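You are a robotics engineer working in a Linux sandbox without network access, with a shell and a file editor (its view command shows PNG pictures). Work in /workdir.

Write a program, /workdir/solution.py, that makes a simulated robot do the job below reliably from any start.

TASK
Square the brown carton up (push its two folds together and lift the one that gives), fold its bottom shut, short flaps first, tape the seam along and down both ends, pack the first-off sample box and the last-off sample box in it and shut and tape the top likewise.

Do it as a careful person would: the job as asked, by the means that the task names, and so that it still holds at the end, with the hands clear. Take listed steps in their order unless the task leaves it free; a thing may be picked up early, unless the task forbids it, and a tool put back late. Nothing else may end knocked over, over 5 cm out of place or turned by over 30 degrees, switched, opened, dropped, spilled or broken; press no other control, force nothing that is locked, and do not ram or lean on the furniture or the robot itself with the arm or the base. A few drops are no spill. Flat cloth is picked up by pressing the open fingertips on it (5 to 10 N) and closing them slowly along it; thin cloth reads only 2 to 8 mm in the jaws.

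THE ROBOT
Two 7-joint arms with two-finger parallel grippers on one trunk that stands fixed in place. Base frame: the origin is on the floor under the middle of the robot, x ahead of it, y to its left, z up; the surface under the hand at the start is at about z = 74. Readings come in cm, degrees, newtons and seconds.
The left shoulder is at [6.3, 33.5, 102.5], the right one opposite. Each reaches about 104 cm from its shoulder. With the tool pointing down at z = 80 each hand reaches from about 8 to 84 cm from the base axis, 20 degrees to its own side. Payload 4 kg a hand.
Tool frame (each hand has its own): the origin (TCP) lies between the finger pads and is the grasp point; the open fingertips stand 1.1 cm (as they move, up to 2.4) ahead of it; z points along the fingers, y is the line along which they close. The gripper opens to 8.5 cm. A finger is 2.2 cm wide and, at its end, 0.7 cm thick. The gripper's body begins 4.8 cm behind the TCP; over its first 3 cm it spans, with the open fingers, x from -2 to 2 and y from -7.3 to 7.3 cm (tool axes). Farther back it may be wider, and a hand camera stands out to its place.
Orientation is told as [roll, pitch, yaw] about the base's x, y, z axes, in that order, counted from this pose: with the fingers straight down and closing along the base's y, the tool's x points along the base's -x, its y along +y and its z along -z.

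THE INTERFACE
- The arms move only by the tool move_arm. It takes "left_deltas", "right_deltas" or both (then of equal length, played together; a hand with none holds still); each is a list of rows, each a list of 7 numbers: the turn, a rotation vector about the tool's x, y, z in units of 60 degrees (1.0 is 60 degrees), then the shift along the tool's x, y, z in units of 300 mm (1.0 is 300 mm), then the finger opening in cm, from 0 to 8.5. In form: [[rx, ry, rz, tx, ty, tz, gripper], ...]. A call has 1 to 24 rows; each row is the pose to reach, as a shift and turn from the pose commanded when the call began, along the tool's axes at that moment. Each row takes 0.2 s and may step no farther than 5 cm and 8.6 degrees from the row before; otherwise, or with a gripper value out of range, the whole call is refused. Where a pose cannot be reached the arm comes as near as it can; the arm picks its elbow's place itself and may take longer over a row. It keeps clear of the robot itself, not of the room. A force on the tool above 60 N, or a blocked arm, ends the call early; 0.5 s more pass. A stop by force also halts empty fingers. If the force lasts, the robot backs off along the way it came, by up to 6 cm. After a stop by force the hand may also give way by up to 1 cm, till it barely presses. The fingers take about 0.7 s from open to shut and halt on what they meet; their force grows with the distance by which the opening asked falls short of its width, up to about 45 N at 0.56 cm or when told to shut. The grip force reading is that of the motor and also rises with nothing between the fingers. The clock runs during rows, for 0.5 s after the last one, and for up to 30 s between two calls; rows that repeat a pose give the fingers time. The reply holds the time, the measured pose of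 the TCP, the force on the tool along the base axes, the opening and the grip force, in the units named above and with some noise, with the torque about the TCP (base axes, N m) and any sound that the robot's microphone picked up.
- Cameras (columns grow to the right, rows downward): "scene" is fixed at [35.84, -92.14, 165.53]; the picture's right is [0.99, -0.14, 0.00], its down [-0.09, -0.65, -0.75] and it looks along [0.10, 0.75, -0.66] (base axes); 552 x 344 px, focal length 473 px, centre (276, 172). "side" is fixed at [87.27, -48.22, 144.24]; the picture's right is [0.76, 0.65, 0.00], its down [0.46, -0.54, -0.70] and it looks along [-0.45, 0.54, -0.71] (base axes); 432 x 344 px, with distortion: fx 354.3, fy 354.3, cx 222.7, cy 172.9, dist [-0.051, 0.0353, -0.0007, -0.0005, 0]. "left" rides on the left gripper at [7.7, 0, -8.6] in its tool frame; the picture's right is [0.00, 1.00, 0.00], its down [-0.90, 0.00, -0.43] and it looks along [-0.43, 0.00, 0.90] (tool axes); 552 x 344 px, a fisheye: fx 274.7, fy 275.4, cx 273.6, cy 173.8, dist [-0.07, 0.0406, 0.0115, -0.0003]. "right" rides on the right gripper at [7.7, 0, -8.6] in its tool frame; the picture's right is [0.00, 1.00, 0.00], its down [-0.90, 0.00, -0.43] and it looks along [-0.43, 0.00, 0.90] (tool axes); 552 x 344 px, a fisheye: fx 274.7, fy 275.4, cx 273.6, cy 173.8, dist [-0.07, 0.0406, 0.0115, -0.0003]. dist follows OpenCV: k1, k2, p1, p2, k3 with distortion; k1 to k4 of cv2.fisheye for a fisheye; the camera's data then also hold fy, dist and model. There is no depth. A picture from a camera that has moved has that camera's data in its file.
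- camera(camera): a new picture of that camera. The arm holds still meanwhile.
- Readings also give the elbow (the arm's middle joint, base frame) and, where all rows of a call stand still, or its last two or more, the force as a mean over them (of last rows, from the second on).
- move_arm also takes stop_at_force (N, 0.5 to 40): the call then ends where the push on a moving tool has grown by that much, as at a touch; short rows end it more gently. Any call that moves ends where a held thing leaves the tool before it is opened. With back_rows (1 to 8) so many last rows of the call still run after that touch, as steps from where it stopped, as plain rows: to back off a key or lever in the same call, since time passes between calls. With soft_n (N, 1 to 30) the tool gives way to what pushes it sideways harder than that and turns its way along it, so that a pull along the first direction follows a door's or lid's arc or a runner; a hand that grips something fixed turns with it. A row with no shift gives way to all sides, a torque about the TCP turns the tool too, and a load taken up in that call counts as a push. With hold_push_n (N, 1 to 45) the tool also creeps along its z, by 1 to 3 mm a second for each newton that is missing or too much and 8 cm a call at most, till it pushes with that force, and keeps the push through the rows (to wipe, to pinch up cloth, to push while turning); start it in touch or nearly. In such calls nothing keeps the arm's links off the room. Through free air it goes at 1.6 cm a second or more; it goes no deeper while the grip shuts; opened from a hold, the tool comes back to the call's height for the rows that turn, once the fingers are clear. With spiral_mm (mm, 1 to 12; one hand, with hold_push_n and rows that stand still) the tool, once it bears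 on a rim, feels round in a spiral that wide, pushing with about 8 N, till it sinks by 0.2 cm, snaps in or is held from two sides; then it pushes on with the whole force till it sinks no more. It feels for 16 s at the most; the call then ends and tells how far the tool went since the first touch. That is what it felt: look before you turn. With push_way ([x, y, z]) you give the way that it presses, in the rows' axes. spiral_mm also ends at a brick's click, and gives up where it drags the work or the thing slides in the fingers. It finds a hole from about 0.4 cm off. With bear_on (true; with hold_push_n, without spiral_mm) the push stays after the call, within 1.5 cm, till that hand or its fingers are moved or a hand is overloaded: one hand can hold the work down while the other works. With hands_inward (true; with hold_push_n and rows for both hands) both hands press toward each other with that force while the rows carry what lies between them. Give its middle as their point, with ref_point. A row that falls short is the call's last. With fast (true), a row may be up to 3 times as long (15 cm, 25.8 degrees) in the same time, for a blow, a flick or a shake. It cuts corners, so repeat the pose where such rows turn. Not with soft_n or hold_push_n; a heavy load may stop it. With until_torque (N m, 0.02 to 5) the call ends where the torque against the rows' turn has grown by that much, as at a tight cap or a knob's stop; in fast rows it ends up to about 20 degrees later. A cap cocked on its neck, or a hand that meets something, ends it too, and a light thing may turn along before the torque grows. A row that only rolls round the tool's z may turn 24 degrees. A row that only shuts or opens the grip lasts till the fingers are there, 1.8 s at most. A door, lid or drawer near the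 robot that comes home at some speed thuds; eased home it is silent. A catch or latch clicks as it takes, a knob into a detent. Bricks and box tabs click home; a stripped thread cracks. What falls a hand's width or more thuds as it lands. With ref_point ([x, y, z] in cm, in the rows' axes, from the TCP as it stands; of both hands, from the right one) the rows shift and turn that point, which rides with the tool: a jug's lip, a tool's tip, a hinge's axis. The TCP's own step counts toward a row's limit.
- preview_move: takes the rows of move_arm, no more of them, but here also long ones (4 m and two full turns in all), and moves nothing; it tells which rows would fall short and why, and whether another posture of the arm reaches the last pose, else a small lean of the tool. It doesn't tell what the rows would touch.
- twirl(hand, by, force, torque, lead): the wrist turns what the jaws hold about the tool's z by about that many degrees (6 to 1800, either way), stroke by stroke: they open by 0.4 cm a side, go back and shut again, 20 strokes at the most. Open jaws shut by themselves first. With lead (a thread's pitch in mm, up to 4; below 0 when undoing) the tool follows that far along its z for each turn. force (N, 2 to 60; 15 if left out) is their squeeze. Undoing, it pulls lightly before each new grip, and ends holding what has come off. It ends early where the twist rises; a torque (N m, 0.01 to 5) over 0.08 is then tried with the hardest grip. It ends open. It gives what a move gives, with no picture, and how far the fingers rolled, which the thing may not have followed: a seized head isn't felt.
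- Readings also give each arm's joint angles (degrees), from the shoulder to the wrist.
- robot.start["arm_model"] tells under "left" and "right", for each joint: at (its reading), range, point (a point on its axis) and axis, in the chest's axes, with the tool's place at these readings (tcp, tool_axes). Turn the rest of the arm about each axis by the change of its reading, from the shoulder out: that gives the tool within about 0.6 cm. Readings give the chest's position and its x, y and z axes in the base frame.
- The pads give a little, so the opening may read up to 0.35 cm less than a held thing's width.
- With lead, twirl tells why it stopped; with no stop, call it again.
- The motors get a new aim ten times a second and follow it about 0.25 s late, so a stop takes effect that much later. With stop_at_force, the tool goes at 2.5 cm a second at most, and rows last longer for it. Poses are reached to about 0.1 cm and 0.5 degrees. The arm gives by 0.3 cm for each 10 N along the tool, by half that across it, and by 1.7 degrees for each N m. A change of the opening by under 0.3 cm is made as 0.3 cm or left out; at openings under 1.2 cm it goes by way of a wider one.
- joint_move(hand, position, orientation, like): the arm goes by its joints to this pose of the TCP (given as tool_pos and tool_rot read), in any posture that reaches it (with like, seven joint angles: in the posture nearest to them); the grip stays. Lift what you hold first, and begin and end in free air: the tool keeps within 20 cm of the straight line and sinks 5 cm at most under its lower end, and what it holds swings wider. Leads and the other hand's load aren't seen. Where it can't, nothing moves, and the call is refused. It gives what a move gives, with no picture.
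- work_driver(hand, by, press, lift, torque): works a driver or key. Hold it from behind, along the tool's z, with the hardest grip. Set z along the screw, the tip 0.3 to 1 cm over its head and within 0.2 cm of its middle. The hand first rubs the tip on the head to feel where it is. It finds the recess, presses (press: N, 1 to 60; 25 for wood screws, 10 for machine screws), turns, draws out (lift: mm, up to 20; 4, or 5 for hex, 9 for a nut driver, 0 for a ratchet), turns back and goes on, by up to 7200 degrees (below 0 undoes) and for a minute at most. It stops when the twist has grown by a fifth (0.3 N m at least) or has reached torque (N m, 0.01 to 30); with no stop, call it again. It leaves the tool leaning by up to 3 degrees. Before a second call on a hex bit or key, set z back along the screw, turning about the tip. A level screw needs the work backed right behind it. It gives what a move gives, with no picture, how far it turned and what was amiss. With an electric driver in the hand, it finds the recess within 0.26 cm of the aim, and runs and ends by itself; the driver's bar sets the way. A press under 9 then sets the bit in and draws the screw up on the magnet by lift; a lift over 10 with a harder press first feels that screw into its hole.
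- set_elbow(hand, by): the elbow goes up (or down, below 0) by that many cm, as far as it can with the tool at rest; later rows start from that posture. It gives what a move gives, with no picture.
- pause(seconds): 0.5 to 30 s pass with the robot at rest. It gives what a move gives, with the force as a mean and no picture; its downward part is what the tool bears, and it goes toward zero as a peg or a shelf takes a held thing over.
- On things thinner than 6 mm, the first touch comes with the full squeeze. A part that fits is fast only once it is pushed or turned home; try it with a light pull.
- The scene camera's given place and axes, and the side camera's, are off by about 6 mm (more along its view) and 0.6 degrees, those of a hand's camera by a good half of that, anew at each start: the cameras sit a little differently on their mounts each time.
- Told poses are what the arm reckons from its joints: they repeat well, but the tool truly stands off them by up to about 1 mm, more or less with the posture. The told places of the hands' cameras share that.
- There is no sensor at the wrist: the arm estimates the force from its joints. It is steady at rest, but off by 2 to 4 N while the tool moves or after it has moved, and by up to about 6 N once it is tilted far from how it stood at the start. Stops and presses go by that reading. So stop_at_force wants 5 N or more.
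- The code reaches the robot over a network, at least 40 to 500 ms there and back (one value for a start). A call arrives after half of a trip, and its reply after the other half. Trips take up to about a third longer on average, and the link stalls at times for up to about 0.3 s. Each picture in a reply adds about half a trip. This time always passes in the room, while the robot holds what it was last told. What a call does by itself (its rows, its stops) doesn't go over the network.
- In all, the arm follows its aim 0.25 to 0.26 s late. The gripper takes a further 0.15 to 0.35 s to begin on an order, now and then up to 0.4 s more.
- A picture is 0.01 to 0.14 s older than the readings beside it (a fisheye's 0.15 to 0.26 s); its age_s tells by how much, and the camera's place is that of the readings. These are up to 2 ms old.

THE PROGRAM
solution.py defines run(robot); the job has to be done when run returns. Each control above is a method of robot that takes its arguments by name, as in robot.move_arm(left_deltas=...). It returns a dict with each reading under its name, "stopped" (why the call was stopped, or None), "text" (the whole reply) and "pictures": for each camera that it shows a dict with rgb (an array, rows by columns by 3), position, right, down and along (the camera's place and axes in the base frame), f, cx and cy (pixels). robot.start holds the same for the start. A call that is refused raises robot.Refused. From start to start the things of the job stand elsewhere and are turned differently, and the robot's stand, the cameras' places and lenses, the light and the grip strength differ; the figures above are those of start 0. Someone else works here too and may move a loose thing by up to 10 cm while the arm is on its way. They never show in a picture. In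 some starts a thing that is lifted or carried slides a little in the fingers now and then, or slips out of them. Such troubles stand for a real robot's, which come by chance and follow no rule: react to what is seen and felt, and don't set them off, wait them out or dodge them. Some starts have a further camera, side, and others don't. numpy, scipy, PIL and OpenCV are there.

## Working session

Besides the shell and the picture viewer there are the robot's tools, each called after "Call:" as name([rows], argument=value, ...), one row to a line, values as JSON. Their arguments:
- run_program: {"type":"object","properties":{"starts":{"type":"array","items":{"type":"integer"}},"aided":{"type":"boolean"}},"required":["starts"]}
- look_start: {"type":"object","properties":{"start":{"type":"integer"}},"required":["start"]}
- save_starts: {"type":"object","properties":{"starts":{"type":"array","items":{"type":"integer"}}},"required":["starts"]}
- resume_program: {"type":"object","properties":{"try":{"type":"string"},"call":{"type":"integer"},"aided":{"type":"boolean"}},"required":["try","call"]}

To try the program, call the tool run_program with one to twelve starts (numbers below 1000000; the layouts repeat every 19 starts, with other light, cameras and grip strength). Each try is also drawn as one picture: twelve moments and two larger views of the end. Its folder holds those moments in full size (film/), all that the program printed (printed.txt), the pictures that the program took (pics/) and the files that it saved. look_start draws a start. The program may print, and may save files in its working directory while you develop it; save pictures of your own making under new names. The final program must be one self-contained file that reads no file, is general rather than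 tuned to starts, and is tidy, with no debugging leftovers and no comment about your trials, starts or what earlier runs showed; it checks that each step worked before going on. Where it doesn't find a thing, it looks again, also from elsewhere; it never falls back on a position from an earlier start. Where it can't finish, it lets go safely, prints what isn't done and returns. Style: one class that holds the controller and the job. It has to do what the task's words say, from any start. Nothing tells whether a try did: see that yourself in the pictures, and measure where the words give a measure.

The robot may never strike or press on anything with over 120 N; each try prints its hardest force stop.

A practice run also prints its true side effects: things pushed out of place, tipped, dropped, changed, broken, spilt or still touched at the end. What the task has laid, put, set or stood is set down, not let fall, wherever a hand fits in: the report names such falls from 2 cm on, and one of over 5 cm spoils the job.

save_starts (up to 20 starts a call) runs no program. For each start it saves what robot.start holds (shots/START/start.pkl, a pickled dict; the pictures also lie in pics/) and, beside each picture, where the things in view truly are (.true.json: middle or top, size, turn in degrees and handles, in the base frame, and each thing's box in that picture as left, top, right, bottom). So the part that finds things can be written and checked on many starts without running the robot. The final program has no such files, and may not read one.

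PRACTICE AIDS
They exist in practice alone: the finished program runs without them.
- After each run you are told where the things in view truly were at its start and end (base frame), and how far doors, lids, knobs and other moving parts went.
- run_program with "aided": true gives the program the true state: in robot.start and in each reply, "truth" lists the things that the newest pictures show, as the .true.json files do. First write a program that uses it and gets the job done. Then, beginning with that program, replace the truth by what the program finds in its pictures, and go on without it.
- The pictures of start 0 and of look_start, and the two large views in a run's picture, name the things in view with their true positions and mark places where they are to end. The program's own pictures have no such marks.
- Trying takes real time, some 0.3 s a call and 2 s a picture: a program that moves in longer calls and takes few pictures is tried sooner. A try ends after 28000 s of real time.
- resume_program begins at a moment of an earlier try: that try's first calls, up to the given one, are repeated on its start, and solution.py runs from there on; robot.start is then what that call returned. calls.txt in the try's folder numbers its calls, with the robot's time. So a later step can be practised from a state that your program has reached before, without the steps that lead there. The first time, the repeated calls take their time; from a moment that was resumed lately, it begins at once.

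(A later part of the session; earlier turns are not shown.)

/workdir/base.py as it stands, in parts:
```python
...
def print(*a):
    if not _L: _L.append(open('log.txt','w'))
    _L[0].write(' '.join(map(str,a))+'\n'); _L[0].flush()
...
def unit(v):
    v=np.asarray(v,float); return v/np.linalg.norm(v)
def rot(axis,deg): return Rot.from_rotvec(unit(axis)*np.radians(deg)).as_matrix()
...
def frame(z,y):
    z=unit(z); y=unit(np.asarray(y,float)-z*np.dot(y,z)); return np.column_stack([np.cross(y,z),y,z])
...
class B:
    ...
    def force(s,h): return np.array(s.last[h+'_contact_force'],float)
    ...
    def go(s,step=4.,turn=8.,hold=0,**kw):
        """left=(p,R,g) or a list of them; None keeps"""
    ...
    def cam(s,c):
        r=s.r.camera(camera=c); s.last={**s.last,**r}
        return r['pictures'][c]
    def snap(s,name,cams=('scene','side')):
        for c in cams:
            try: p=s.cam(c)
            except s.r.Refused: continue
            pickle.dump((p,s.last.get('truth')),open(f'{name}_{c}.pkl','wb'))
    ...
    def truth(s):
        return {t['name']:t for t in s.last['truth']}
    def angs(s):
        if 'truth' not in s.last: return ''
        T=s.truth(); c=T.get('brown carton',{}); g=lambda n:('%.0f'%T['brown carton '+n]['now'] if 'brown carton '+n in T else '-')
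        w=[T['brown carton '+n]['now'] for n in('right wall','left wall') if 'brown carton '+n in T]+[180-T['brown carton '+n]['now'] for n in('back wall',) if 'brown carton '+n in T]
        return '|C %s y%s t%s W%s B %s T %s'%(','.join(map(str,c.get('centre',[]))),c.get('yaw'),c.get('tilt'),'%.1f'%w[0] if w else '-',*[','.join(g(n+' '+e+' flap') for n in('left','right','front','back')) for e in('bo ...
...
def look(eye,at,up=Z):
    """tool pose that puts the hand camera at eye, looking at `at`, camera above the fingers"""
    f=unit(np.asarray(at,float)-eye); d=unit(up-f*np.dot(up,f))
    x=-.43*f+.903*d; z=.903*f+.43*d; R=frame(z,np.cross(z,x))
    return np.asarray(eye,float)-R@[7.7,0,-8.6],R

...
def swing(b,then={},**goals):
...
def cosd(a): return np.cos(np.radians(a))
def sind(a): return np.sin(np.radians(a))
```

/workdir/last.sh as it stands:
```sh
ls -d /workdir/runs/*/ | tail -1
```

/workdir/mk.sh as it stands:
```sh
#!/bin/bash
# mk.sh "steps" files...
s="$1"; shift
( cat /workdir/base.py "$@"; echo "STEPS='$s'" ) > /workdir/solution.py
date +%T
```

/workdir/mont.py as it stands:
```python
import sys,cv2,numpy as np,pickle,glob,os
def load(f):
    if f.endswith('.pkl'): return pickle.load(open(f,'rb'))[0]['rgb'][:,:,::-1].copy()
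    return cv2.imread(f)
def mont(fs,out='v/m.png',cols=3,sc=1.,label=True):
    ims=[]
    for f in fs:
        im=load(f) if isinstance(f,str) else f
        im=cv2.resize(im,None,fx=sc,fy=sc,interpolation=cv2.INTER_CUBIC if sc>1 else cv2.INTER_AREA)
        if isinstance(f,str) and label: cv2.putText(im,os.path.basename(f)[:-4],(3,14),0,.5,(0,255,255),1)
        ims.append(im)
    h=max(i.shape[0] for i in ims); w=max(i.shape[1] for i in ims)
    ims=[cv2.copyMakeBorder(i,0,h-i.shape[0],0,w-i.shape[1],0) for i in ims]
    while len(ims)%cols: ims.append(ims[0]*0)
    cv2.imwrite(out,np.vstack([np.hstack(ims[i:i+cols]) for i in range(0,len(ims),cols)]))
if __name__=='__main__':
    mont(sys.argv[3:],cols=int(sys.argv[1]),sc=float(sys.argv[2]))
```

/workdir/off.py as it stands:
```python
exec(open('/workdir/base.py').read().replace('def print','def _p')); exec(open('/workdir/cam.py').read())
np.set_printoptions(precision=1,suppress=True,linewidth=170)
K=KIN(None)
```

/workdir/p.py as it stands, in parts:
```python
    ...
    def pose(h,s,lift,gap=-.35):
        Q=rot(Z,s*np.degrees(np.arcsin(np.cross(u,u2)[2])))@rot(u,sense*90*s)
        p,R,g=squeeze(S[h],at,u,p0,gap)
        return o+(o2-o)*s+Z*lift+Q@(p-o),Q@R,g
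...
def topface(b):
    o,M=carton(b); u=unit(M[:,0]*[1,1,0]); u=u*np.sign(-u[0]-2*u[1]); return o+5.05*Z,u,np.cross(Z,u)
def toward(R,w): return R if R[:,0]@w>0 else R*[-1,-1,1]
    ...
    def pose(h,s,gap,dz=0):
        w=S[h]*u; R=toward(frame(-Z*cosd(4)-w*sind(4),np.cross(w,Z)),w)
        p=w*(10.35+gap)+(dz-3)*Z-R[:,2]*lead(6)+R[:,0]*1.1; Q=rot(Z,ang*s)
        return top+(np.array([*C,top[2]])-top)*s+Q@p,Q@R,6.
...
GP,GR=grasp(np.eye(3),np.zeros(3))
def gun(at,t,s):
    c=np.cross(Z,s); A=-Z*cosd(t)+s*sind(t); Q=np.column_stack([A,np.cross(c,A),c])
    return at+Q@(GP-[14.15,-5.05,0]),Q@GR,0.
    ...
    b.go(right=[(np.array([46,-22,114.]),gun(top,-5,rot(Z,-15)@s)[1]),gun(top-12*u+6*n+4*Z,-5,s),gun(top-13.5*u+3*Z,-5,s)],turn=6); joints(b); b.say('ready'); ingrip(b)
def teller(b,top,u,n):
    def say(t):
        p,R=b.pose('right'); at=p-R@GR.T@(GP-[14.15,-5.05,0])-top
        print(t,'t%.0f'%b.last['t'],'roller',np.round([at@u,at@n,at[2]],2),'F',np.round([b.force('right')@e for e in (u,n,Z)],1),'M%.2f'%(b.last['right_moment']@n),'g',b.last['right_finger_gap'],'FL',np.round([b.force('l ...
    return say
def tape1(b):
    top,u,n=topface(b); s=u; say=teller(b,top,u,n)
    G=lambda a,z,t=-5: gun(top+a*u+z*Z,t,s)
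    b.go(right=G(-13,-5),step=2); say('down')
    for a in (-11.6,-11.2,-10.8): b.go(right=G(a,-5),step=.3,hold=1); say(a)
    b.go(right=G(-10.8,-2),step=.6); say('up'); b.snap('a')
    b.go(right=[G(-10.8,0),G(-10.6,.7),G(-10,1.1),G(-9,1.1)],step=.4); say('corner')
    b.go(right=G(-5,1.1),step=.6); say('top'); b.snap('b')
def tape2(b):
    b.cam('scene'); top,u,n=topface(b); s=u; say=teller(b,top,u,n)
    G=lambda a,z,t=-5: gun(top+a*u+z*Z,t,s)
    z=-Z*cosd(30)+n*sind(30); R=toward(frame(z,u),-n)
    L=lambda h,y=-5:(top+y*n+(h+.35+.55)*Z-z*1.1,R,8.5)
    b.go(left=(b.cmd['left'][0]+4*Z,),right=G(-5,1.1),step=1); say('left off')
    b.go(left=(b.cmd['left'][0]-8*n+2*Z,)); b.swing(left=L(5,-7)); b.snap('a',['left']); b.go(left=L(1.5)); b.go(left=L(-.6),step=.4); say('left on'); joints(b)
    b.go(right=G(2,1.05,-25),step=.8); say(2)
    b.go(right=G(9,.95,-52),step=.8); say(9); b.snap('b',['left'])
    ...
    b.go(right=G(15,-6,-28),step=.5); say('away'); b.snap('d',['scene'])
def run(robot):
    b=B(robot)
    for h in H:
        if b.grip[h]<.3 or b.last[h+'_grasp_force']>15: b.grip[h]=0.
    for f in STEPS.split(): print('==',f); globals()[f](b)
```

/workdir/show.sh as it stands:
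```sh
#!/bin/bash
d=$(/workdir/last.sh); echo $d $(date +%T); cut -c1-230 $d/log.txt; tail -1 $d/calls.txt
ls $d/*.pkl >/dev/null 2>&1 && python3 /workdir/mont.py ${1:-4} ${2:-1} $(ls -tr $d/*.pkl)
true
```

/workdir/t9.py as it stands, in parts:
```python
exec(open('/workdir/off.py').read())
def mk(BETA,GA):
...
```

```bash
cd /workdir && ./show.sh 2 1.6
```

```text
/workdir/runs/024_start3/ 07:08:23
== tape2
   carton [44.1 -0.2 86.1] u [-0.87 -0.5  -0.  ] v [ 0.  0. -1.] e 0.29 n11
left off t180 roller [-5.02 -0.02  1.51] F [-4.5  0.5 10.4] M0.05 g 2.21 FL [ 0.3 -0.5 -1.1] |C 40.4,6.0,86.1 y-150.0 t90 W89.7 B 90,
left on t188 roller [-4.99  0.06  1.5 ] F [-1.8  2.7 10.5] M-0.05 g 2.21 FL [ 0.7 -3.  21.3] |C 40.5,5.9,86.1 y-150.0 t90 W89.7 B 90,
   q [-24, 36, -75, 122, 61, 28, 150, 28, 44, 137] [-6, 57, -31, 68, -59, 93, -57, 41, -37, 126]
   >> heard: rip, rip
2 t192 roller [ 1.69 -0.15  1.05] F [-3.   0.1  4.3] M0.59 g 2.35 FL [ 0.9 -0.9 20.9] |C 40.6,5.8,86.1 y-150.0 t90 W89.7 B 90,
   >> heard: rip, rip
9 t197 roller [8.83 0.09 0.58] F [-2.9  0.9  0.6] M0.54 g 2.33 FL [ 0.9 -1.  20.7] |C 40.6,5.8,86.1 y-150.0 t90 W89.7 B 90,
   >> heard: rip
corner t199 roller [10.69 -0.07  0.04] F [-0.1  1.1  6.3] M1.28 g 2.45 FL [ 0.8 -0.7 20.4] |C 40.6,5.8,86.1 y-150.0 t90 W89.7 B 90,
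   >> heard: rip
down t202 roller [10.44 -0.12 -4.62] F [-0.7  1.1  7.6] M1.90 g 3.29 FL [ 0.8 -0.8 20.6] |C 40.6,5.8,86.1 y-150.0 t90 W89.7 B 90,
   q [-23, 36, -75, 122, 61, 28, 150, 28, 44, 137] [-36, 55, -35, 126, -42, 75, 31, 33, -53, 127]
-46 t203 roller [10.8  -0.03 -4.7 ] F [-0.4  0.2  5.7] M1.93 g 3.41 FL [ 0.7 -0.5 20.4] |C 40.6,5.8,86.1 y-150.0 t90 W89.7 B 90,
   >> heard: rip
-40 t204 roller [10.98 -0.1  -4.65] F [ 0.2 -1.   8.3] M2.01 g 3.53 FL [ 0.4 -0.5 20.3] |C 40.6,5.8,86.1 y-150.0 t90 W89.7 B 90,
-34 t205 roller [11.01 -0.14 -4.59] F [ 0.6 -1.4 11.6] M2.33 g 3.65 FL [ 0.4 -0.  19.9] |C 40.6,5.8,86.1 y-150.0 t90 W89.7 B 90,
   >> heard: rip
-28 t207 roller [11.06 -0.18 -4.5 ] F [ 1.3  1.1 12.6] M2.46 g 3.84 FL [ 0.3 -0.4 20.2] |C 40.6,5.8,86.1 y-150.0 t90 W89.7 B 90,
pull t208 roller [10.77 -0.25 -5.68] F [ 0.4  1.9 17.8] M3.13 g 4.15 FL [ 0.4 -0.2 20.1] |C 40.6,5.8,86.1 y-150.0 t90 W89.7 B 90,
   >> heard: rip
away t210 roller [13.75 -0.07 -5.68] F [-4.6  0.7  8.4] M2.49 g 4.25 FL [ 0.6 -0.5 20.4] |C 40.6,5.8,86.1 y-150.0 t90 W89.7 B 90,
87 210.2 s camera
```

View /workdir/v/m.png

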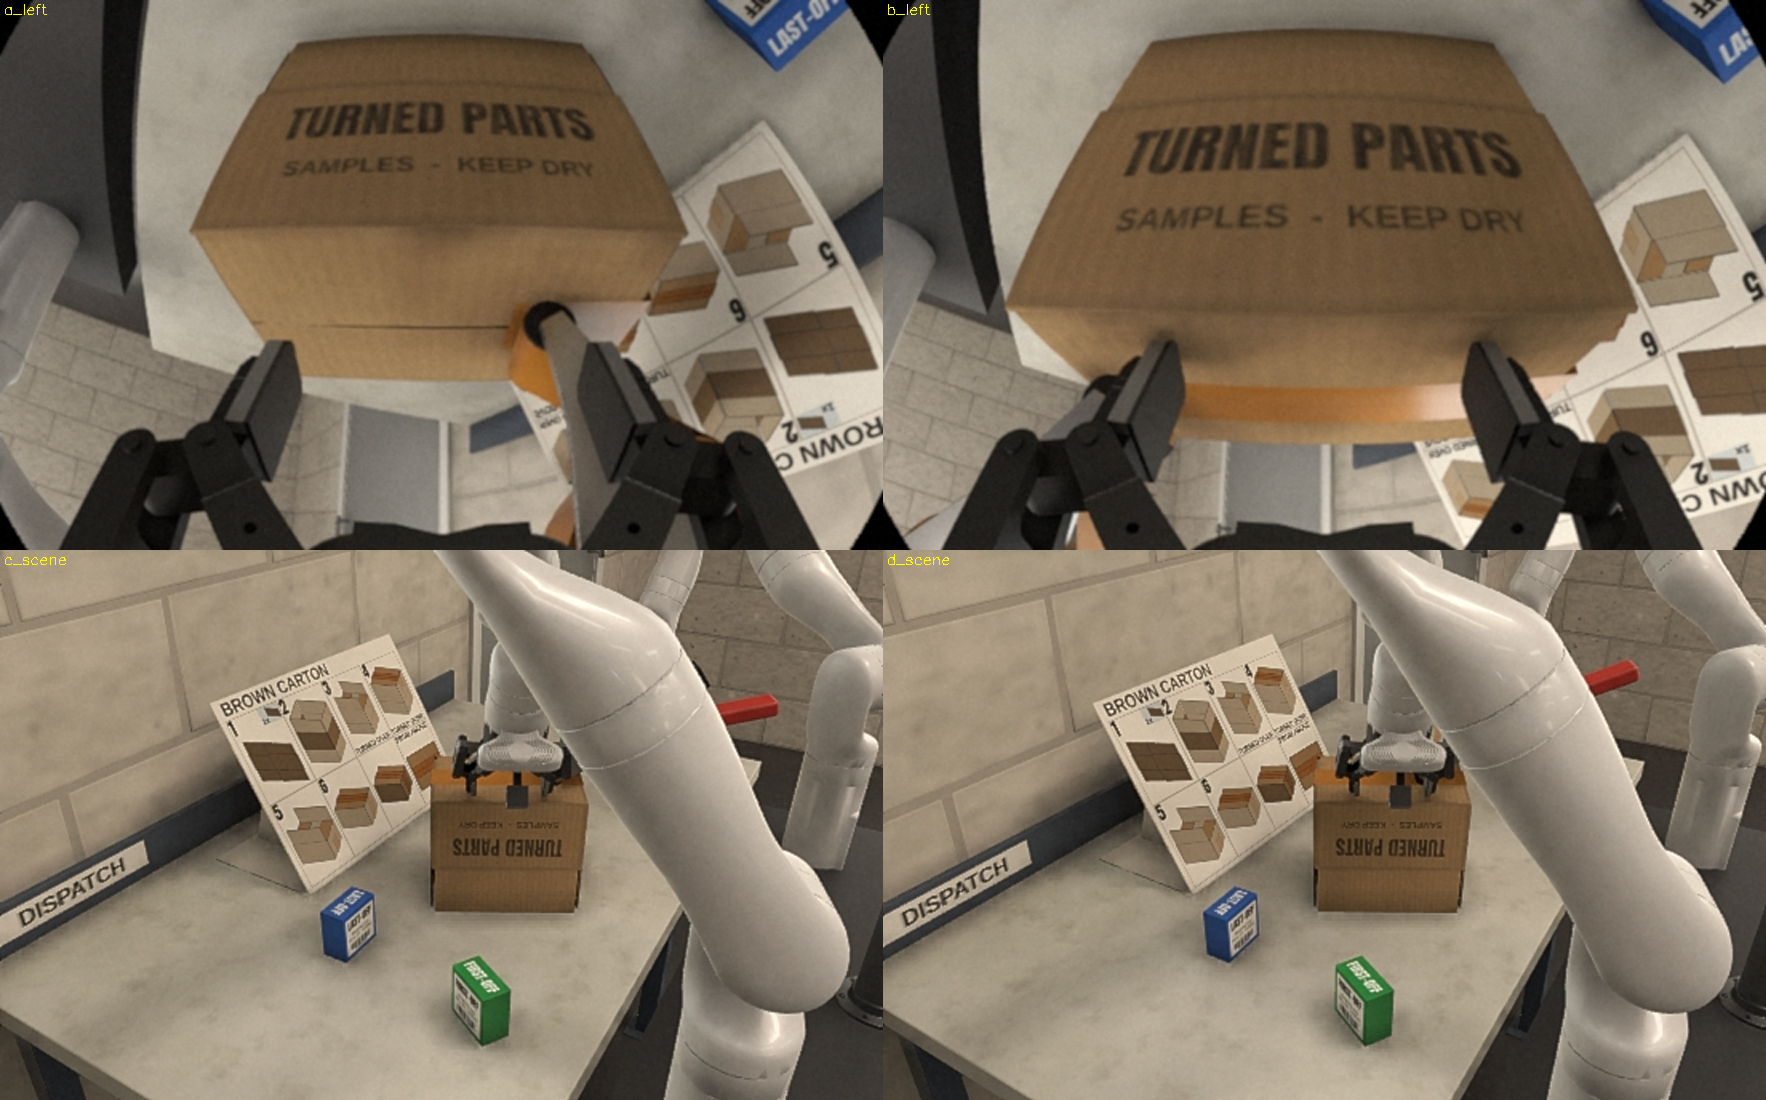

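```bash
cd /workdir
python3 - <<'E'
s=open('p.py').read()
i=s.index('def teller'); j=s.index('def run(robot)')
new='''def teller(b,top,u,n):
    def say(t):
        p,R=b.pose('right'); at=p-R@GR.T@(GP-[14.15,-5.05,0])-top; g=b.truth().get('red tape gun'); tr=''
        if g:
            d=np.subtract(g['centre'],g['handles'][0]); A=rot(n,-np.degrees(np.arctan2(1.76,9.35)))@unit(d-n*(d@n))
            q=g['centre']+14.15*A-5.05*np.cross(n,A)-top; tr='true %.1f %.1f t%.0f'%(q@u,q[2],np.degrees(np.arcsin(A@u)))
        print(t,'t%.0f'%b.last['t'],'roller %.1f %.1f'%(at@u,at[2]),tr,'F %.0f %.0f'%(b.force('right')@u,b.force('right')[2]),'M%.1f'%(b.last['right_moment']@n),'g',b.last['right_finger_gap'],'FL %.0f %.0f'%(b.force('left')@u,b.force('left')[2]),b.angs()[:18])
    return say
def tape2(b):
    b.cam('scene'); top,u,n=topface(b); s=u; say=teller(b,top,u,n)
    G=lambda a,z,t=-5: gun(top+a*u+z*Z,t,s)
    z=-Z*cosd(30)+n*sind(30); R=toward(frame(z,u),-n)
    L=lambda h,y=-5:(top+y*n+(h+.35+.55)*Z-z*1.1,R,8.5)
    b.go(left=(b.cmd['left'][0]+4*Z,),right=G(-5,1.1),step=1); say('left off')
    b.go(left=(b.cmd['left'][0]-8*n+2*Z,)); b.swing(left=L(5,-7)); b.go(left=L(1.5)); b.go(left=L(-.3),step=.4); say('left on')
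    for w in [(2,1.2,8),(9,1.2,8),(10.3,1.15,5),(11,.9,0),(11.5,.3,-8),(11.5,-.4,-18),(11.3,-.6,-35),(11.1,-.8,-52),(11,-3,-52),(11,-5,-52),(11,-5,-44),(11.2,-5,-36),(11.4,-5,-28),(11.6,-5,-20),(11.6,-6.5,-20),(15,-6.5,-20),(19,-4,-20)]:
        b.go(right=G(*w),step=.6,turn=4); say(w)
    b.go(left=L(8,-9)); b.say('off')
    b.swing(left=(*look(top+15*u-13*n+6*Z,top+10*u-3*Z,-Z),8.5)); b.snap('a',['left'])
    b.go(left=L(10,-9)); b.swing(left=(*look(top-17*u-12*n+10*Z,top-10*u-3*Z,-Z),8.5)); b.snap('b',['left'])
'''
open('p.py','w').write(s[:i]+new+s[j:])
E
./mk.sh "tape2" p.py
```

```text
07:09:21
```

Call:
resume_program(try="runs/023_start3", call=67, aided=true)

```text
start 3: the program ran to its end; ended at 234 s after 30 calls; force stops 0; side effects: sample tape gun is still touched; picture: runs/025_start3/film.png
truly, at the start (base frame, cm): brown carton middle [43.5, 1.8, 74.2], turned -79.0 degrees; first-off sample box middle [33.0, 26.8, 77.4], turned 150.0 degrees; brown carton inside top [39.1, 0.9, 81.3], turned -79.0 degrees; last-off sample box middle [54.5, 23.0, 77.4], turned 91.0 degrees; brown carton back wall middle [46.2, -11.9, 75.1], turned to 178.0 degrees (shut 90.0, open 0.0); brown carton back bottom flap middle [37.8, -13.6, 75.1], turned to 0.0 degrees (shut 90.0, open 0.0); brown carton right wall middle [46.8, -14.9, 74.4], turned to 2.0 degrees (shut 90.0, open 0.0); brown carton back top flap middle [54.7, -10.2, 75.1], turned to 0.0 degrees (shut 90.0, open 0.0); brown carton right bottom flap middle [38.7, -16.5, 74.4], turned to -0.0 degrees (shut 90.0, open 0.0); brown carton right top flap middle [54.9, -13.2, 74.4], turned to -0.0 degrees (shut 90.0, open 0.0); brown carton left wall middle [42.9, 4.8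, 74.8], turned to 2.0 degrees (shut 90.0, open 0.0); brown carton front bottom flap middle [35.0, 0.1, 74.2], turned to 0.0 degrees (shut 90.0, open 0.0); brown carton left bottom flap middle [34.8, 3.1, 74.8], turned to 0.0 degrees (shut 90.0, open 0.0); brown carton front top flap middle [51.9, 3.5, 74.2], turned to 0.0 degrees (shut 90.0, open 0.0); brown carton left top flap middle [51.0, 6.4, 74.8], turned to 0.0 degrees (shut 90.0, open 0.0); leaflet middle [75.4, -3.9, 87.3], turned -91.0 degrees
truly, at the end (base frame, cm): brown carton middle [40.7, 6.4, 86.1], turned -148.0 degrees; first-off sample box middle [33.0, 26.8, 77.4], turned 150.0 degrees; brown carton inside top [44.4, 0.3, 90.6], turned -148.0 degrees; last-off sample box middle [54.5, 23.0, 77.4], turned 91.0 degrees; red tape gun middle [27.8, -10.4, 101.9], turned 6.0 degrees; brown carton left bottom flap middle [50.1, 3.7, 90.8], turned to 90.0 degrees (shut 90.0, open 0.0); brown carton left wall middle [53.1, 5.6, 86.1], turned to 89.8 degrees (shut 90.0, open 0.0); brown carton front bottom flap middle [42.5, 3.4, 91.2], turned to 90.3 degrees (shut 90.0, open 0.0); brown carton back bottom flap middle [46.3, -2.8, 91.2], turned to 90.3 degrees (shut 90.0, open 0.0); brown carton left top flap middle [53.1, 5.6, 77.9], turned to 0.0 degrees (shut 90.0, open 0.0); brown carton back wall middle [48.2, -5.9, 86.1], turned to 90.2 degrees (shut 90.0, open 0.0); brown carton front top flap middle [40.7, 6.4, 77.5], turned to 0.4 degrees (shut 90.0, open 0.0); brown carton right wall middle [35.7, -5.1, 86.1], turned to 89.8 degrees (shut 90.0, open 0.0); brown carton right top flap middle [35.7, -5.1, 77.9], turned to -0.0 degrees (shut 90.0, open 0.0); leaflet middle [75.4, -3.9, 87.3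], turned -91.0 degrees
truly, parts that move: brown carton back wall turns from 90 (shut) to 0 (open) degrees: 178 at the start, 90.2 to 178 on the way, 90.2 at the end; brown carton back bottom flap turns from 90 (shut) to 0 (open) degrees: 0 at the start, 0 to 90.3 on the way, 90.3 at the end; brown carton right wall turns from 90 (shut) to 0 (open) degrees: 2 at the start, 2 to 89.8 on the way, 89.8 at the end; brown carton back top flap turns from 90 (shut) to 0 (open) degrees: 0 at the start, 0 to 0 on the way, 0 at the end; brown carton right bottom flap turns from 90 (shut) to 0 (open) degrees: -0 at the start, -0 to 90 on the way, 90 at the end; brown carton right top flap turns from 90 (shut) to 0 (open) degrees: -0 at the start, -0 to -0 on the way, -0 at the end; brown carton left wall turns from 90 (shut) to 0 (open) degrees: 2 at the start, 2 to 89.8 on the way, 89.8 at the end; brown carton front bottom flap turns from 90 (shut) to 0 (open) degrees: 0 at the start, 0 to 90.3 on the way, 90.3 at the end
```

```bash
cd /workdir && ./show.sh 2 1.6
```

```text
/workdir/runs/025_start3/ 07:11:29
== tape2
   carton [44.  -0.2 86.1] u [-0.87 -0.5  -0.  ] v [-0.  0. -1.] e 0.30 n10
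left off t180 roller -5.0 1.5 true -5.0 1.4 t-5 F -5 10 M-0.1 g 2.21 FL -2 -2 |C 40.4,6.0,86.1 y
left on t188 roller -5.0 1.5 true -4.7 1.4 t-4 F -2 11 M-0.0 g 2.21 FL 0 13 |C 40.5,5.9,86.1 y
   >> heard: rip
(2, 1.2, 8) t189 roller 2.3 1.4 true 2.5 1.4 t10 F -4 10 M-0.4 g 2.21 FL 1 12 |C 40.5,5.9,86.1 y
   >> heard: rip, rip
(9, 1.2, 8) t192 roller 9.2 1.4 true 9.6 1.4 t10 F -3 10 M-0.5 g 2.21 FL 1 12 |C 40.5,5.9,86.1 y
(10.3, 1.15, 5) t194 roller 10.5 0.7 true 10.9 0.7 t7 F -2 -2 M-0.3 g 2.23 FL 1 12 |C 40.5,5.9,86.1 y
(11, 0.9, 0) t195 roller 11.2 0.4 true 11.6 0.3 t2 F -3 -5 M-0.1 g 2.21 FL 1 13 |C 40.5,5.9,86.1 y
(11.5, 0.3, -8) t197 roller 11.5 -0.2 true 11.8 -0.3 t-7 F -2 -5 M-0.0 g 2.21 FL 1 13 |C 40.5,5.9,86.1 y
(11.5, -0.4, -18) t199 roller 11.5 -0.9 true 11.8 -1.1 t-17 F -2 -5 M0.0 g 2.21 FL 1 13 |C 40.5,5.9,86.1 y
(11.3, -0.6, -35) t201 roller 11.4 -1.2 true 11.7 -1.5 t-34 F -2 -4 M-0.2 g 2.23 FL 1 13 |C 40.5,5.9,86.1 y
   >> heard: rip
(11.1, -0.8, -52) t204 roller 11.4 -1.5 true 11.7 -2.1 t-49 F 1 -5 M-0.7 g 2.23 FL 1 12 |C 40.5,5.9,86.1 y
   >> heard: rip
(11, -3, -52) t206 roller 11.3 -3.6 true 11.6 -4.1 t-50 F 3 -4 M-0.5 g 2.23 FL 1 12 |C 40.5,5.9,86.1 y
(11, -5, -52) t207 roller 11.3 -5.7 true 11.6 -6.2 t-49 F 4 -4 M-0.6 g 2.23 FL 1 12 |C 40.5,5.9,86.1 y
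   >> heard: snap
(11, -5, -44) t209 roller 11.3 -5.8 true 11.6 -6.1 t-42 F 3 -6 M-0.6 g 2.23 FL 1 12 |C 40.5,5.9,86.1 y
(11.2, -5, -36) t210 roller 11.7 -5.4 true 12.2 -5.9 t-33 F 8 -2 M-0.6 g 2.23 FL 1 12 |C 40.6,5.9,86.1 y
(11.4, -5, -28) t212 roller 12.2 -5.2 true 12.9 -5.6 t-24 F 11 3 M-0.7 g 2.28 FL -0 13 |C 40.7,6.0,86.1 y
(11.6, -5, -20) t214 roller 12.4 -4.9 true 13.8 -5.3 t-15 F 11 8 M-0.7 g 2.35 FL -0 13 |C 40.7,6.0,86.1 y
(11.6, -6.5, -20) t215 roller 12.7 -6.0 true 15.0 -6.2 t-12 F 15 21 M-0.6 g 2.47 FL -6 11 |C 41.1,6.3,86.1 y
(15, -6.5, -20) t217 roller 14.8 -7.0 true 15.0 -7.0 t-20 F -2 -6 M-0.0 g 2.21 FL -5 11 |C 41.1,6.3,86.1 y
(19, -4, -20) t219 roller 18.9 -4.5 true 19.2 -4.5 t-19 F -2 -8 M0.1 g 2.21 FL -5 10 |C 41.1,6.3,86.1 y
off t220 |l 39.2,8.2,100.5 F -2,0,0 g8.5 |r 25.3,-12.0,105.1 F 2,1,-8 g2.2 |C 40.7,6.4,86.1 y-148.0 t90 W89.8 B 90,90,90,90 T 0,-0,0,-
97 234.1 s camera
```

View /workdir/v/m.png

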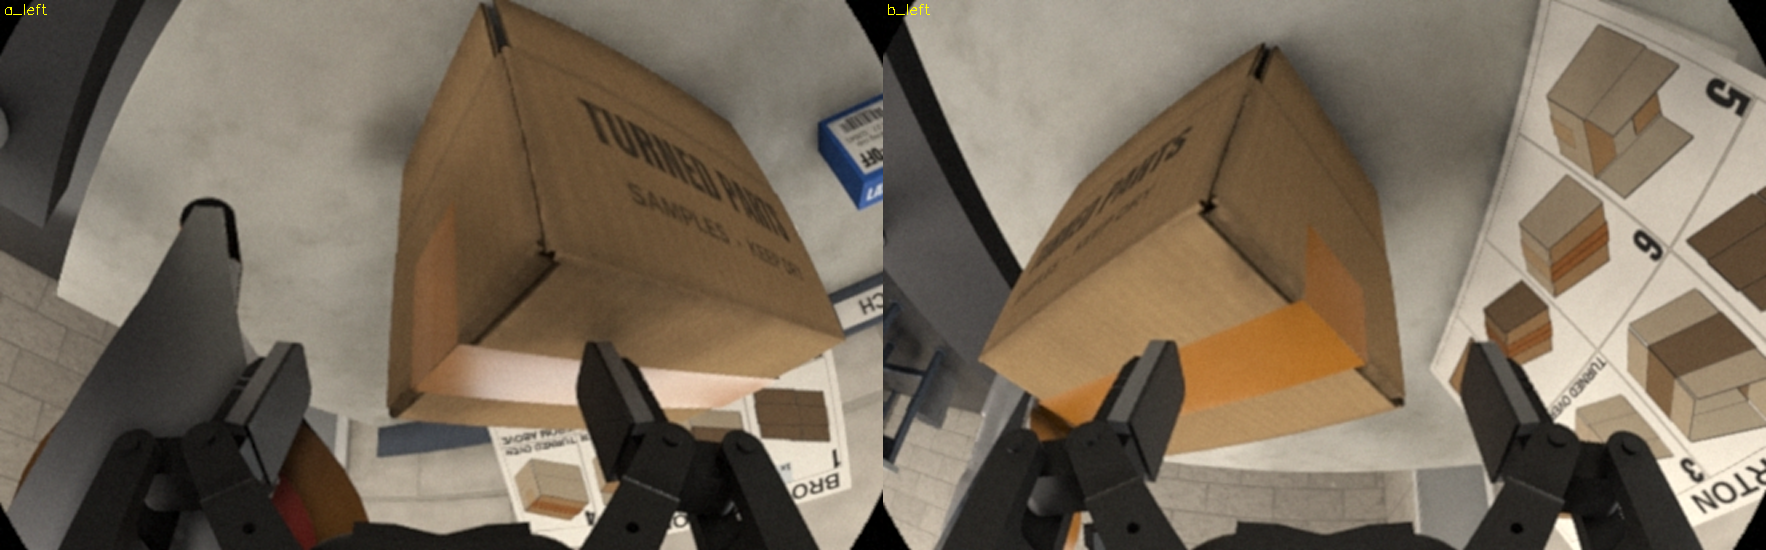

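```bash
cd /workdir
cat > lay.py <<'E'
exec(open('/workdir/off.py').read())
import glob
W,Hh=420,300; k=3.2
ims=[]
for s in range(19):
    T={}
    for f in glob.glob(f'shots/{s}/pics/*.true.json'):
        for t in json.load(open(f))['things']: T[t['name']]=t
    im=np.full((260,400,3),255,np.uint8)
    px=lambda p:(int((50-p[1])*k),int((95-p[0])*k))
    for x in range(20,100,10): cv2.line(im,px((x,50)),px((x,-75)),(230,230,230),1)
    for y in range(-70,51,10): cv2.line(im,px((15,y)),px((95,y)),(230,230,230) if y else (150,150,150),1)
    def rect(c,yaw,a0,a1,b0,b1,col):
        M=rot(Z,yaw); P=[np.array(c)+M@[a,b,0] for a,b in((a0,b0),(a1,b0),(a1,b1),(a0,b1))]
        cv2.polylines(im,[np.array([px(p) for p in P])],True,col,2)
    t=T['brown carton']; rect(t['centre'],t['yaw'],-10.1,24.1,-12.05,12.05,(40,90,160)); rect(t['centre'],t['yaw'],-10.1,24.1,-5.05,5.05,(40,90,160))
    o=[s,np.round(t['centre'][:2]),t['yaw']]
    for n,col in(('first-off sample box',(0,160,0)),('last-off sample box',(200,0,0))):
        if n in T: t=T[n]; rect(t['centre'],t['yaw'],-3.4,3.4,-1.8,1.8,col); o+=[np.round(t['centre'][:2]),t['yaw']]
    if 'red tape gun' in T: t=T['red tape gun']; rect(t['centre'],t['yaw'],-15.3,-2.3,-2.9,-.7,(0,0,220)); rect(t['centre'],t['yaw'],-2,15.3,-6.2,6.2,(0,0,220))
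    if 'leaflet' in T: t=T['leaflet']; rect(t['centre'],t['yaw'],-21,21,-9.6,9.6,(0,0,0))
    cv2.circle(im,px((44,0)),3,(0,0,0),-1); cv2.putText(im,str(s),(5,20),0,.7,(0,0,0),2); cv2.rectangle(im,(0,0),(399,259),(0,0,0),1)
    ims.append(im)
ims.append(ims[0]*0)
cv2.imwrite('v/m.png',np.vstack([np.hstack(ims[i:i+4]) for i in range(0,20,4)]))
E
python3 lay.py; awk '$2>217 && $2<224' runs/025_start3/calls.txt
```

```text
90 218.9 s move_arm
91 220.1 s move_arm
92 222.1 s move_arm
93 222.2 s camera
```

View /workdir/v/m.png

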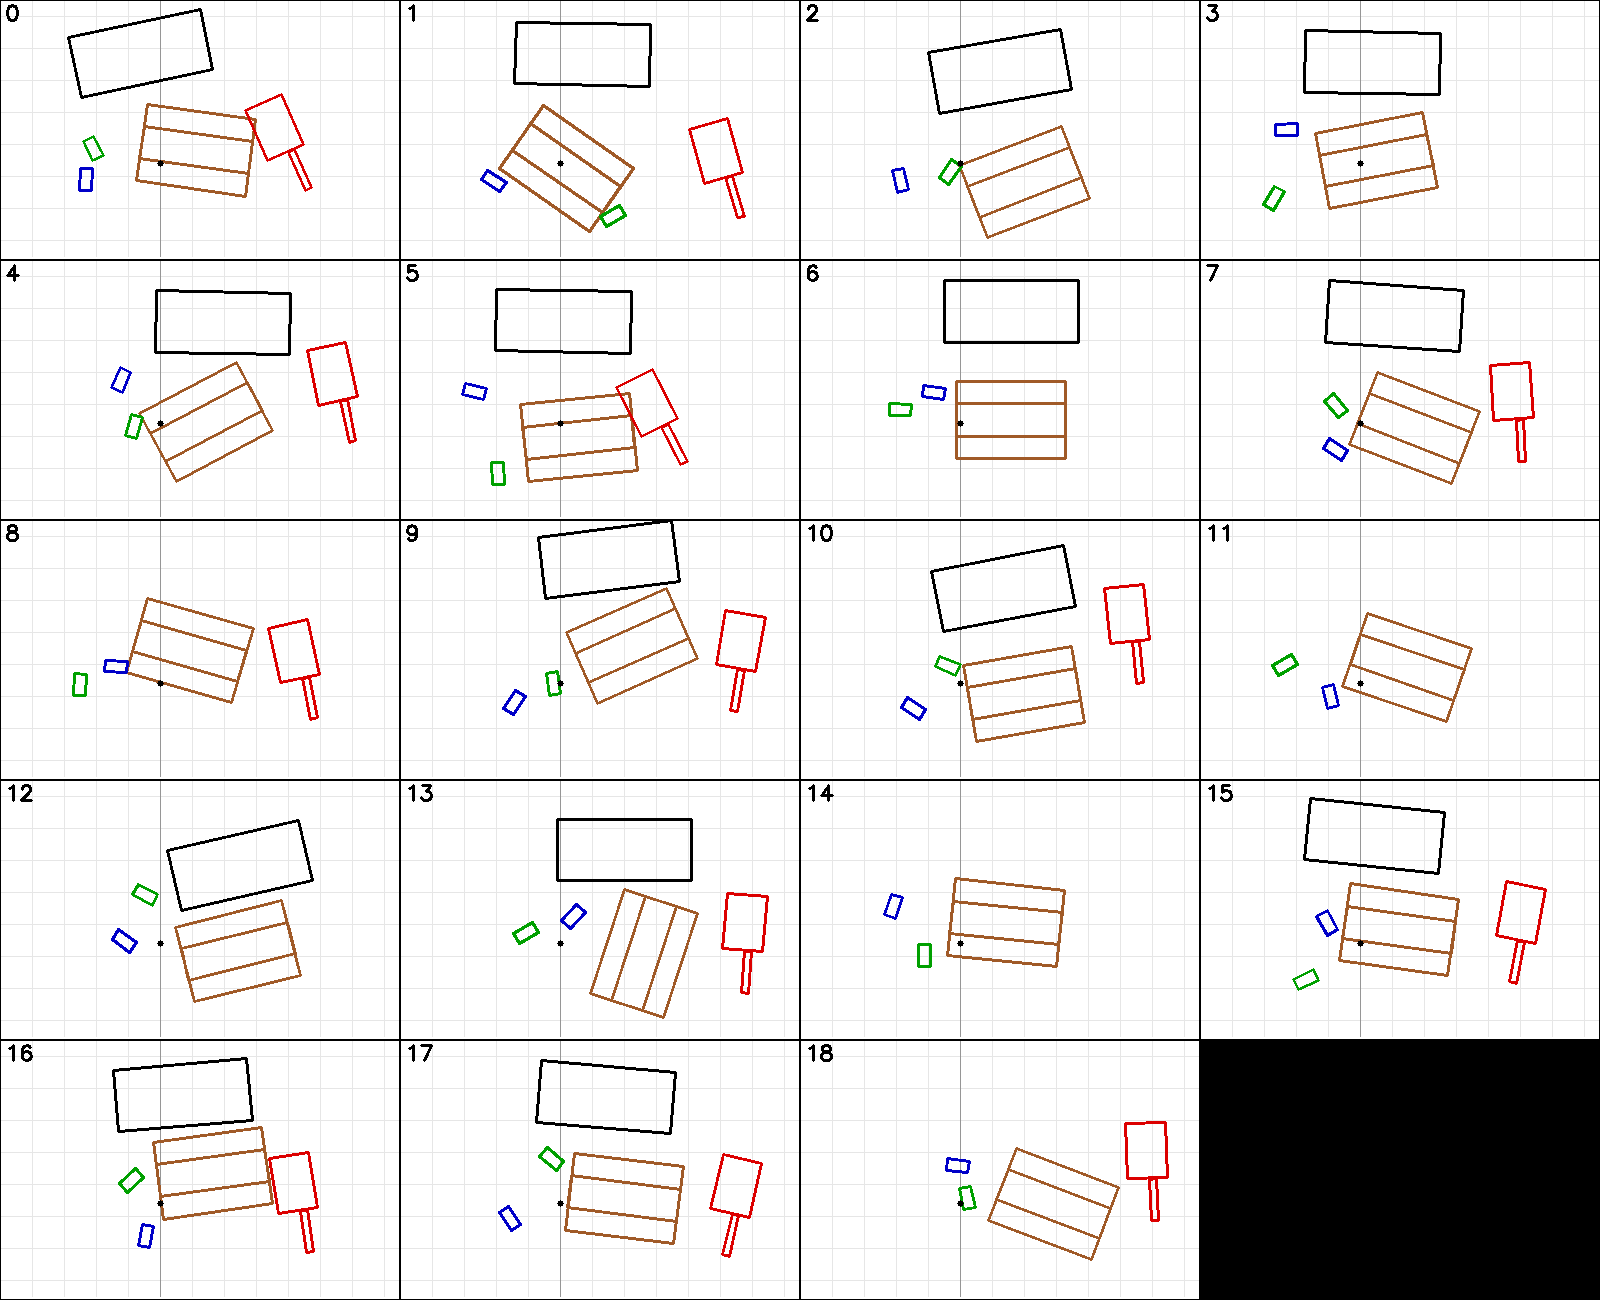

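```bash
cd /workdir && python3 - <<'E'
exec(open('/workdir/off.py').read())
from mont import mont
ims=[]
for s in range(19):
    st=pickle.load(open(f'shots/{s}/start.pkl','rb'))
    T=json.load(open(f'shots/{s}/pics/000_scene.true.json'))['things']
    print(s,st['left_tool_pos'],np.round(st['left_joint angles']).astype(int),st['right_tool_pos'],np.round(st['right_joint angles']).astype(int),min(t['foot_top_z'][0] for t in T if 'foot_top_z' in t),st['chest position'][2])
    ims.append(st['pictures']['right']['rgb'][:,:,::-1].copy())
mont(ims,cols=5,sc=.62)
print(st.keys()); print(st['pictures']['right'].keys()); print(st['text'][:1500])
E
```

```text
0 [51.23, 36.14, 101.25] [  29   26   51   87  -21   76 -156] [50.78, -19.34, 100.54] [-14  32 -51  83  25  77 141] 74.0 102.48
1 [47.07, 27.13, 106.88] [-30  23 -56  84  19  83 154] [52.13, -15.19, 100.34] [ -3  33 -41  78  21  77 142] 74.0 102.49
2 [52.74, 13.03, 101.48] [  4  32 -33  73  18  79 143] [41.8, -19.2, 107.06] [-17  16 -50  90  12  80 146] 74.0 102.49
3 [55.23, 51.09, 100.9] [   4   35   44   72  -24   82 -141] [44.78, -10.4, 105.93] [ 14  21 -23  80   8  81 142] 74.0 102.48
4 [42.91, 16.4, 105.61] [ -9  19 -46  88  14  79 142] [49.89, -21.48, 102.98] [-16  29 -50  82  22  79 146] 74.0 102.48
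5 [51.38, 35.87, 101.5] [-44  40 -74  84  38  84 150] [44.56, -11.38, 103.55] [  5  23 -36  84  13  77 138] 74.0 102.48
6 [42.75, 16.84, 106.25] [ -5  17 -39  88  10  79 146] [43.6, -14.63, 109.06] [ -2  19 -40  80  12  85 143] 74.0 102.49
7 [44.54, 11.41, 105.75] [  2  24 -42  81  16  82 136] [47.8, -25.82, 105.67] [-34  34 -76  84  33  87 139] 74.0 102.49
8 [48.46, 24.6, 101.88] [ -7  21 -26  88   9  73 160] [51.06, -18.58, 103.82] [-12  31 -50  78  23  82 143] 74.0 102.48
9 [51.02, 18.71, 102.65] [ -5  28 -37  80  16  78 148] [46.93, -27.5, 101.43] [-39  40 -83  92  39  84 134] 74.0 102.48
10 [44.49, 11.63, 108.55] [ 14  19 -22  77   7  85 144] [54.41, -36.27, 98.93] [  28   33   53   84  -26   76 -153] 74.0 102.48
11 [46.69, 27.82, 103.27] [-35  27 -64  90  24  78 149] [42.17, -18.34, 109.36] [-14  16 -48  85  12  85 146] 74.0 102.47
12 [45.12, 9.04, 106.15] [ 17  22 -22  78   8  82 141] [47.06, -27.26, 109.01] [-37  30 -74  81  28  90 145] 74.0 102.47
13 [37.53, 2.73, 104.92] [ 39  18  -7  84   2  78 134] [46.33, -42.26, 104.32] [  34   25   71   91  -24   81 -142] 74.0 102.48
14 [40.61, 21.55, 109.32] [-38  27 -86  88  27  89 132] [41.69, -19.26, 109.15] [-17  15 -49  86  11  84 148] 74.0 102.48
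15 [50.41, 20.19, 103.1] [ -7  26 -36  81  16  78 150] [49.71, -21.83, 100.69] [-20  31 -56  86  26  77 142] 74.0 102.49
16 [51.66, 16.92, 102.32] [ -8  33 -48  77  24  80 141] [49.16, -23.21, 101.2] [-25  32 -62  87  29  78 141] 74.0 102.47
17 [49.76, 21.77, 104.43] [-15  26 -46  81  19  80 149] [47.26, -26.82, 107.57] [-36  32 -76  82  30  89 142] 74.0 102.47
18 [53.3, 10.43, 99.72] [  9  35 -30  72  17  78 142] [43.94, -37.87, 106.84] [  48   20   77   93  -20   83 -149] 74.0 102.46
dict_keys(['stopped', 'text', 't', 'left_tool_pos', 'left_tool_rot', 'left_contact_force', 'left_moment', 'left_finger_gap', 'left_grasp_force', 'left_joint angles', 'left_elbow', 'right_tool_pos', 'right_tool_rot', 'right_contact_force', 'right_moment', 'right_finger_gap', 'right_grasp_force', 'right_joint angles', 'right_elbow', 'chest position', 'chest axes', 'pictures', 'arm_model'])
dict_keys(['position', 'right', 'down', 'along', 'f', 'cx', 'cy', 'fy', 'dist', 'model', 'age_s', 'rgb'])
t: 0.0
left_tool_pos: [53.3, 10.43, 99.72]
left_tool_rot: [0.0, 0.0, 0.0]
left_contact_force: [0.0, 0.0, 0.0]
left_moment: [0.0, 0.0, 0.0]
left_finger_gap: 8.52
left_grasp_force: 0.0
left_joint angles: [9.2, 34.7, -29.7, 71.9, 16.8, 77.6, 142.0]
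left_elbow: [29.5, 29.9, 137.31]
right_tool_pos: [43.94, -37.87, 106.84]
right_tool_rot: [0.0, 0.0, 0.1]
right_contact_force: [0.0, 0.0, 0.0]
right_moment: [0.0, 0.0, 0.0]
right_finger_gap: 8.52
right_grasp_force: 0.0
right_joint angles: [48.3, 20.1, 77.4, 92.7, -19.8, 83.1, -149.2]
right_elbow: [16.81, -22.39, 141.8]
chest position: [-0.01, 0.0, 102.46]
chest axes: [[1.0, 0.0004, 0.0], [-0.0004, 1.0, 0.0], [0.0, 0.0, 1.0]]
```

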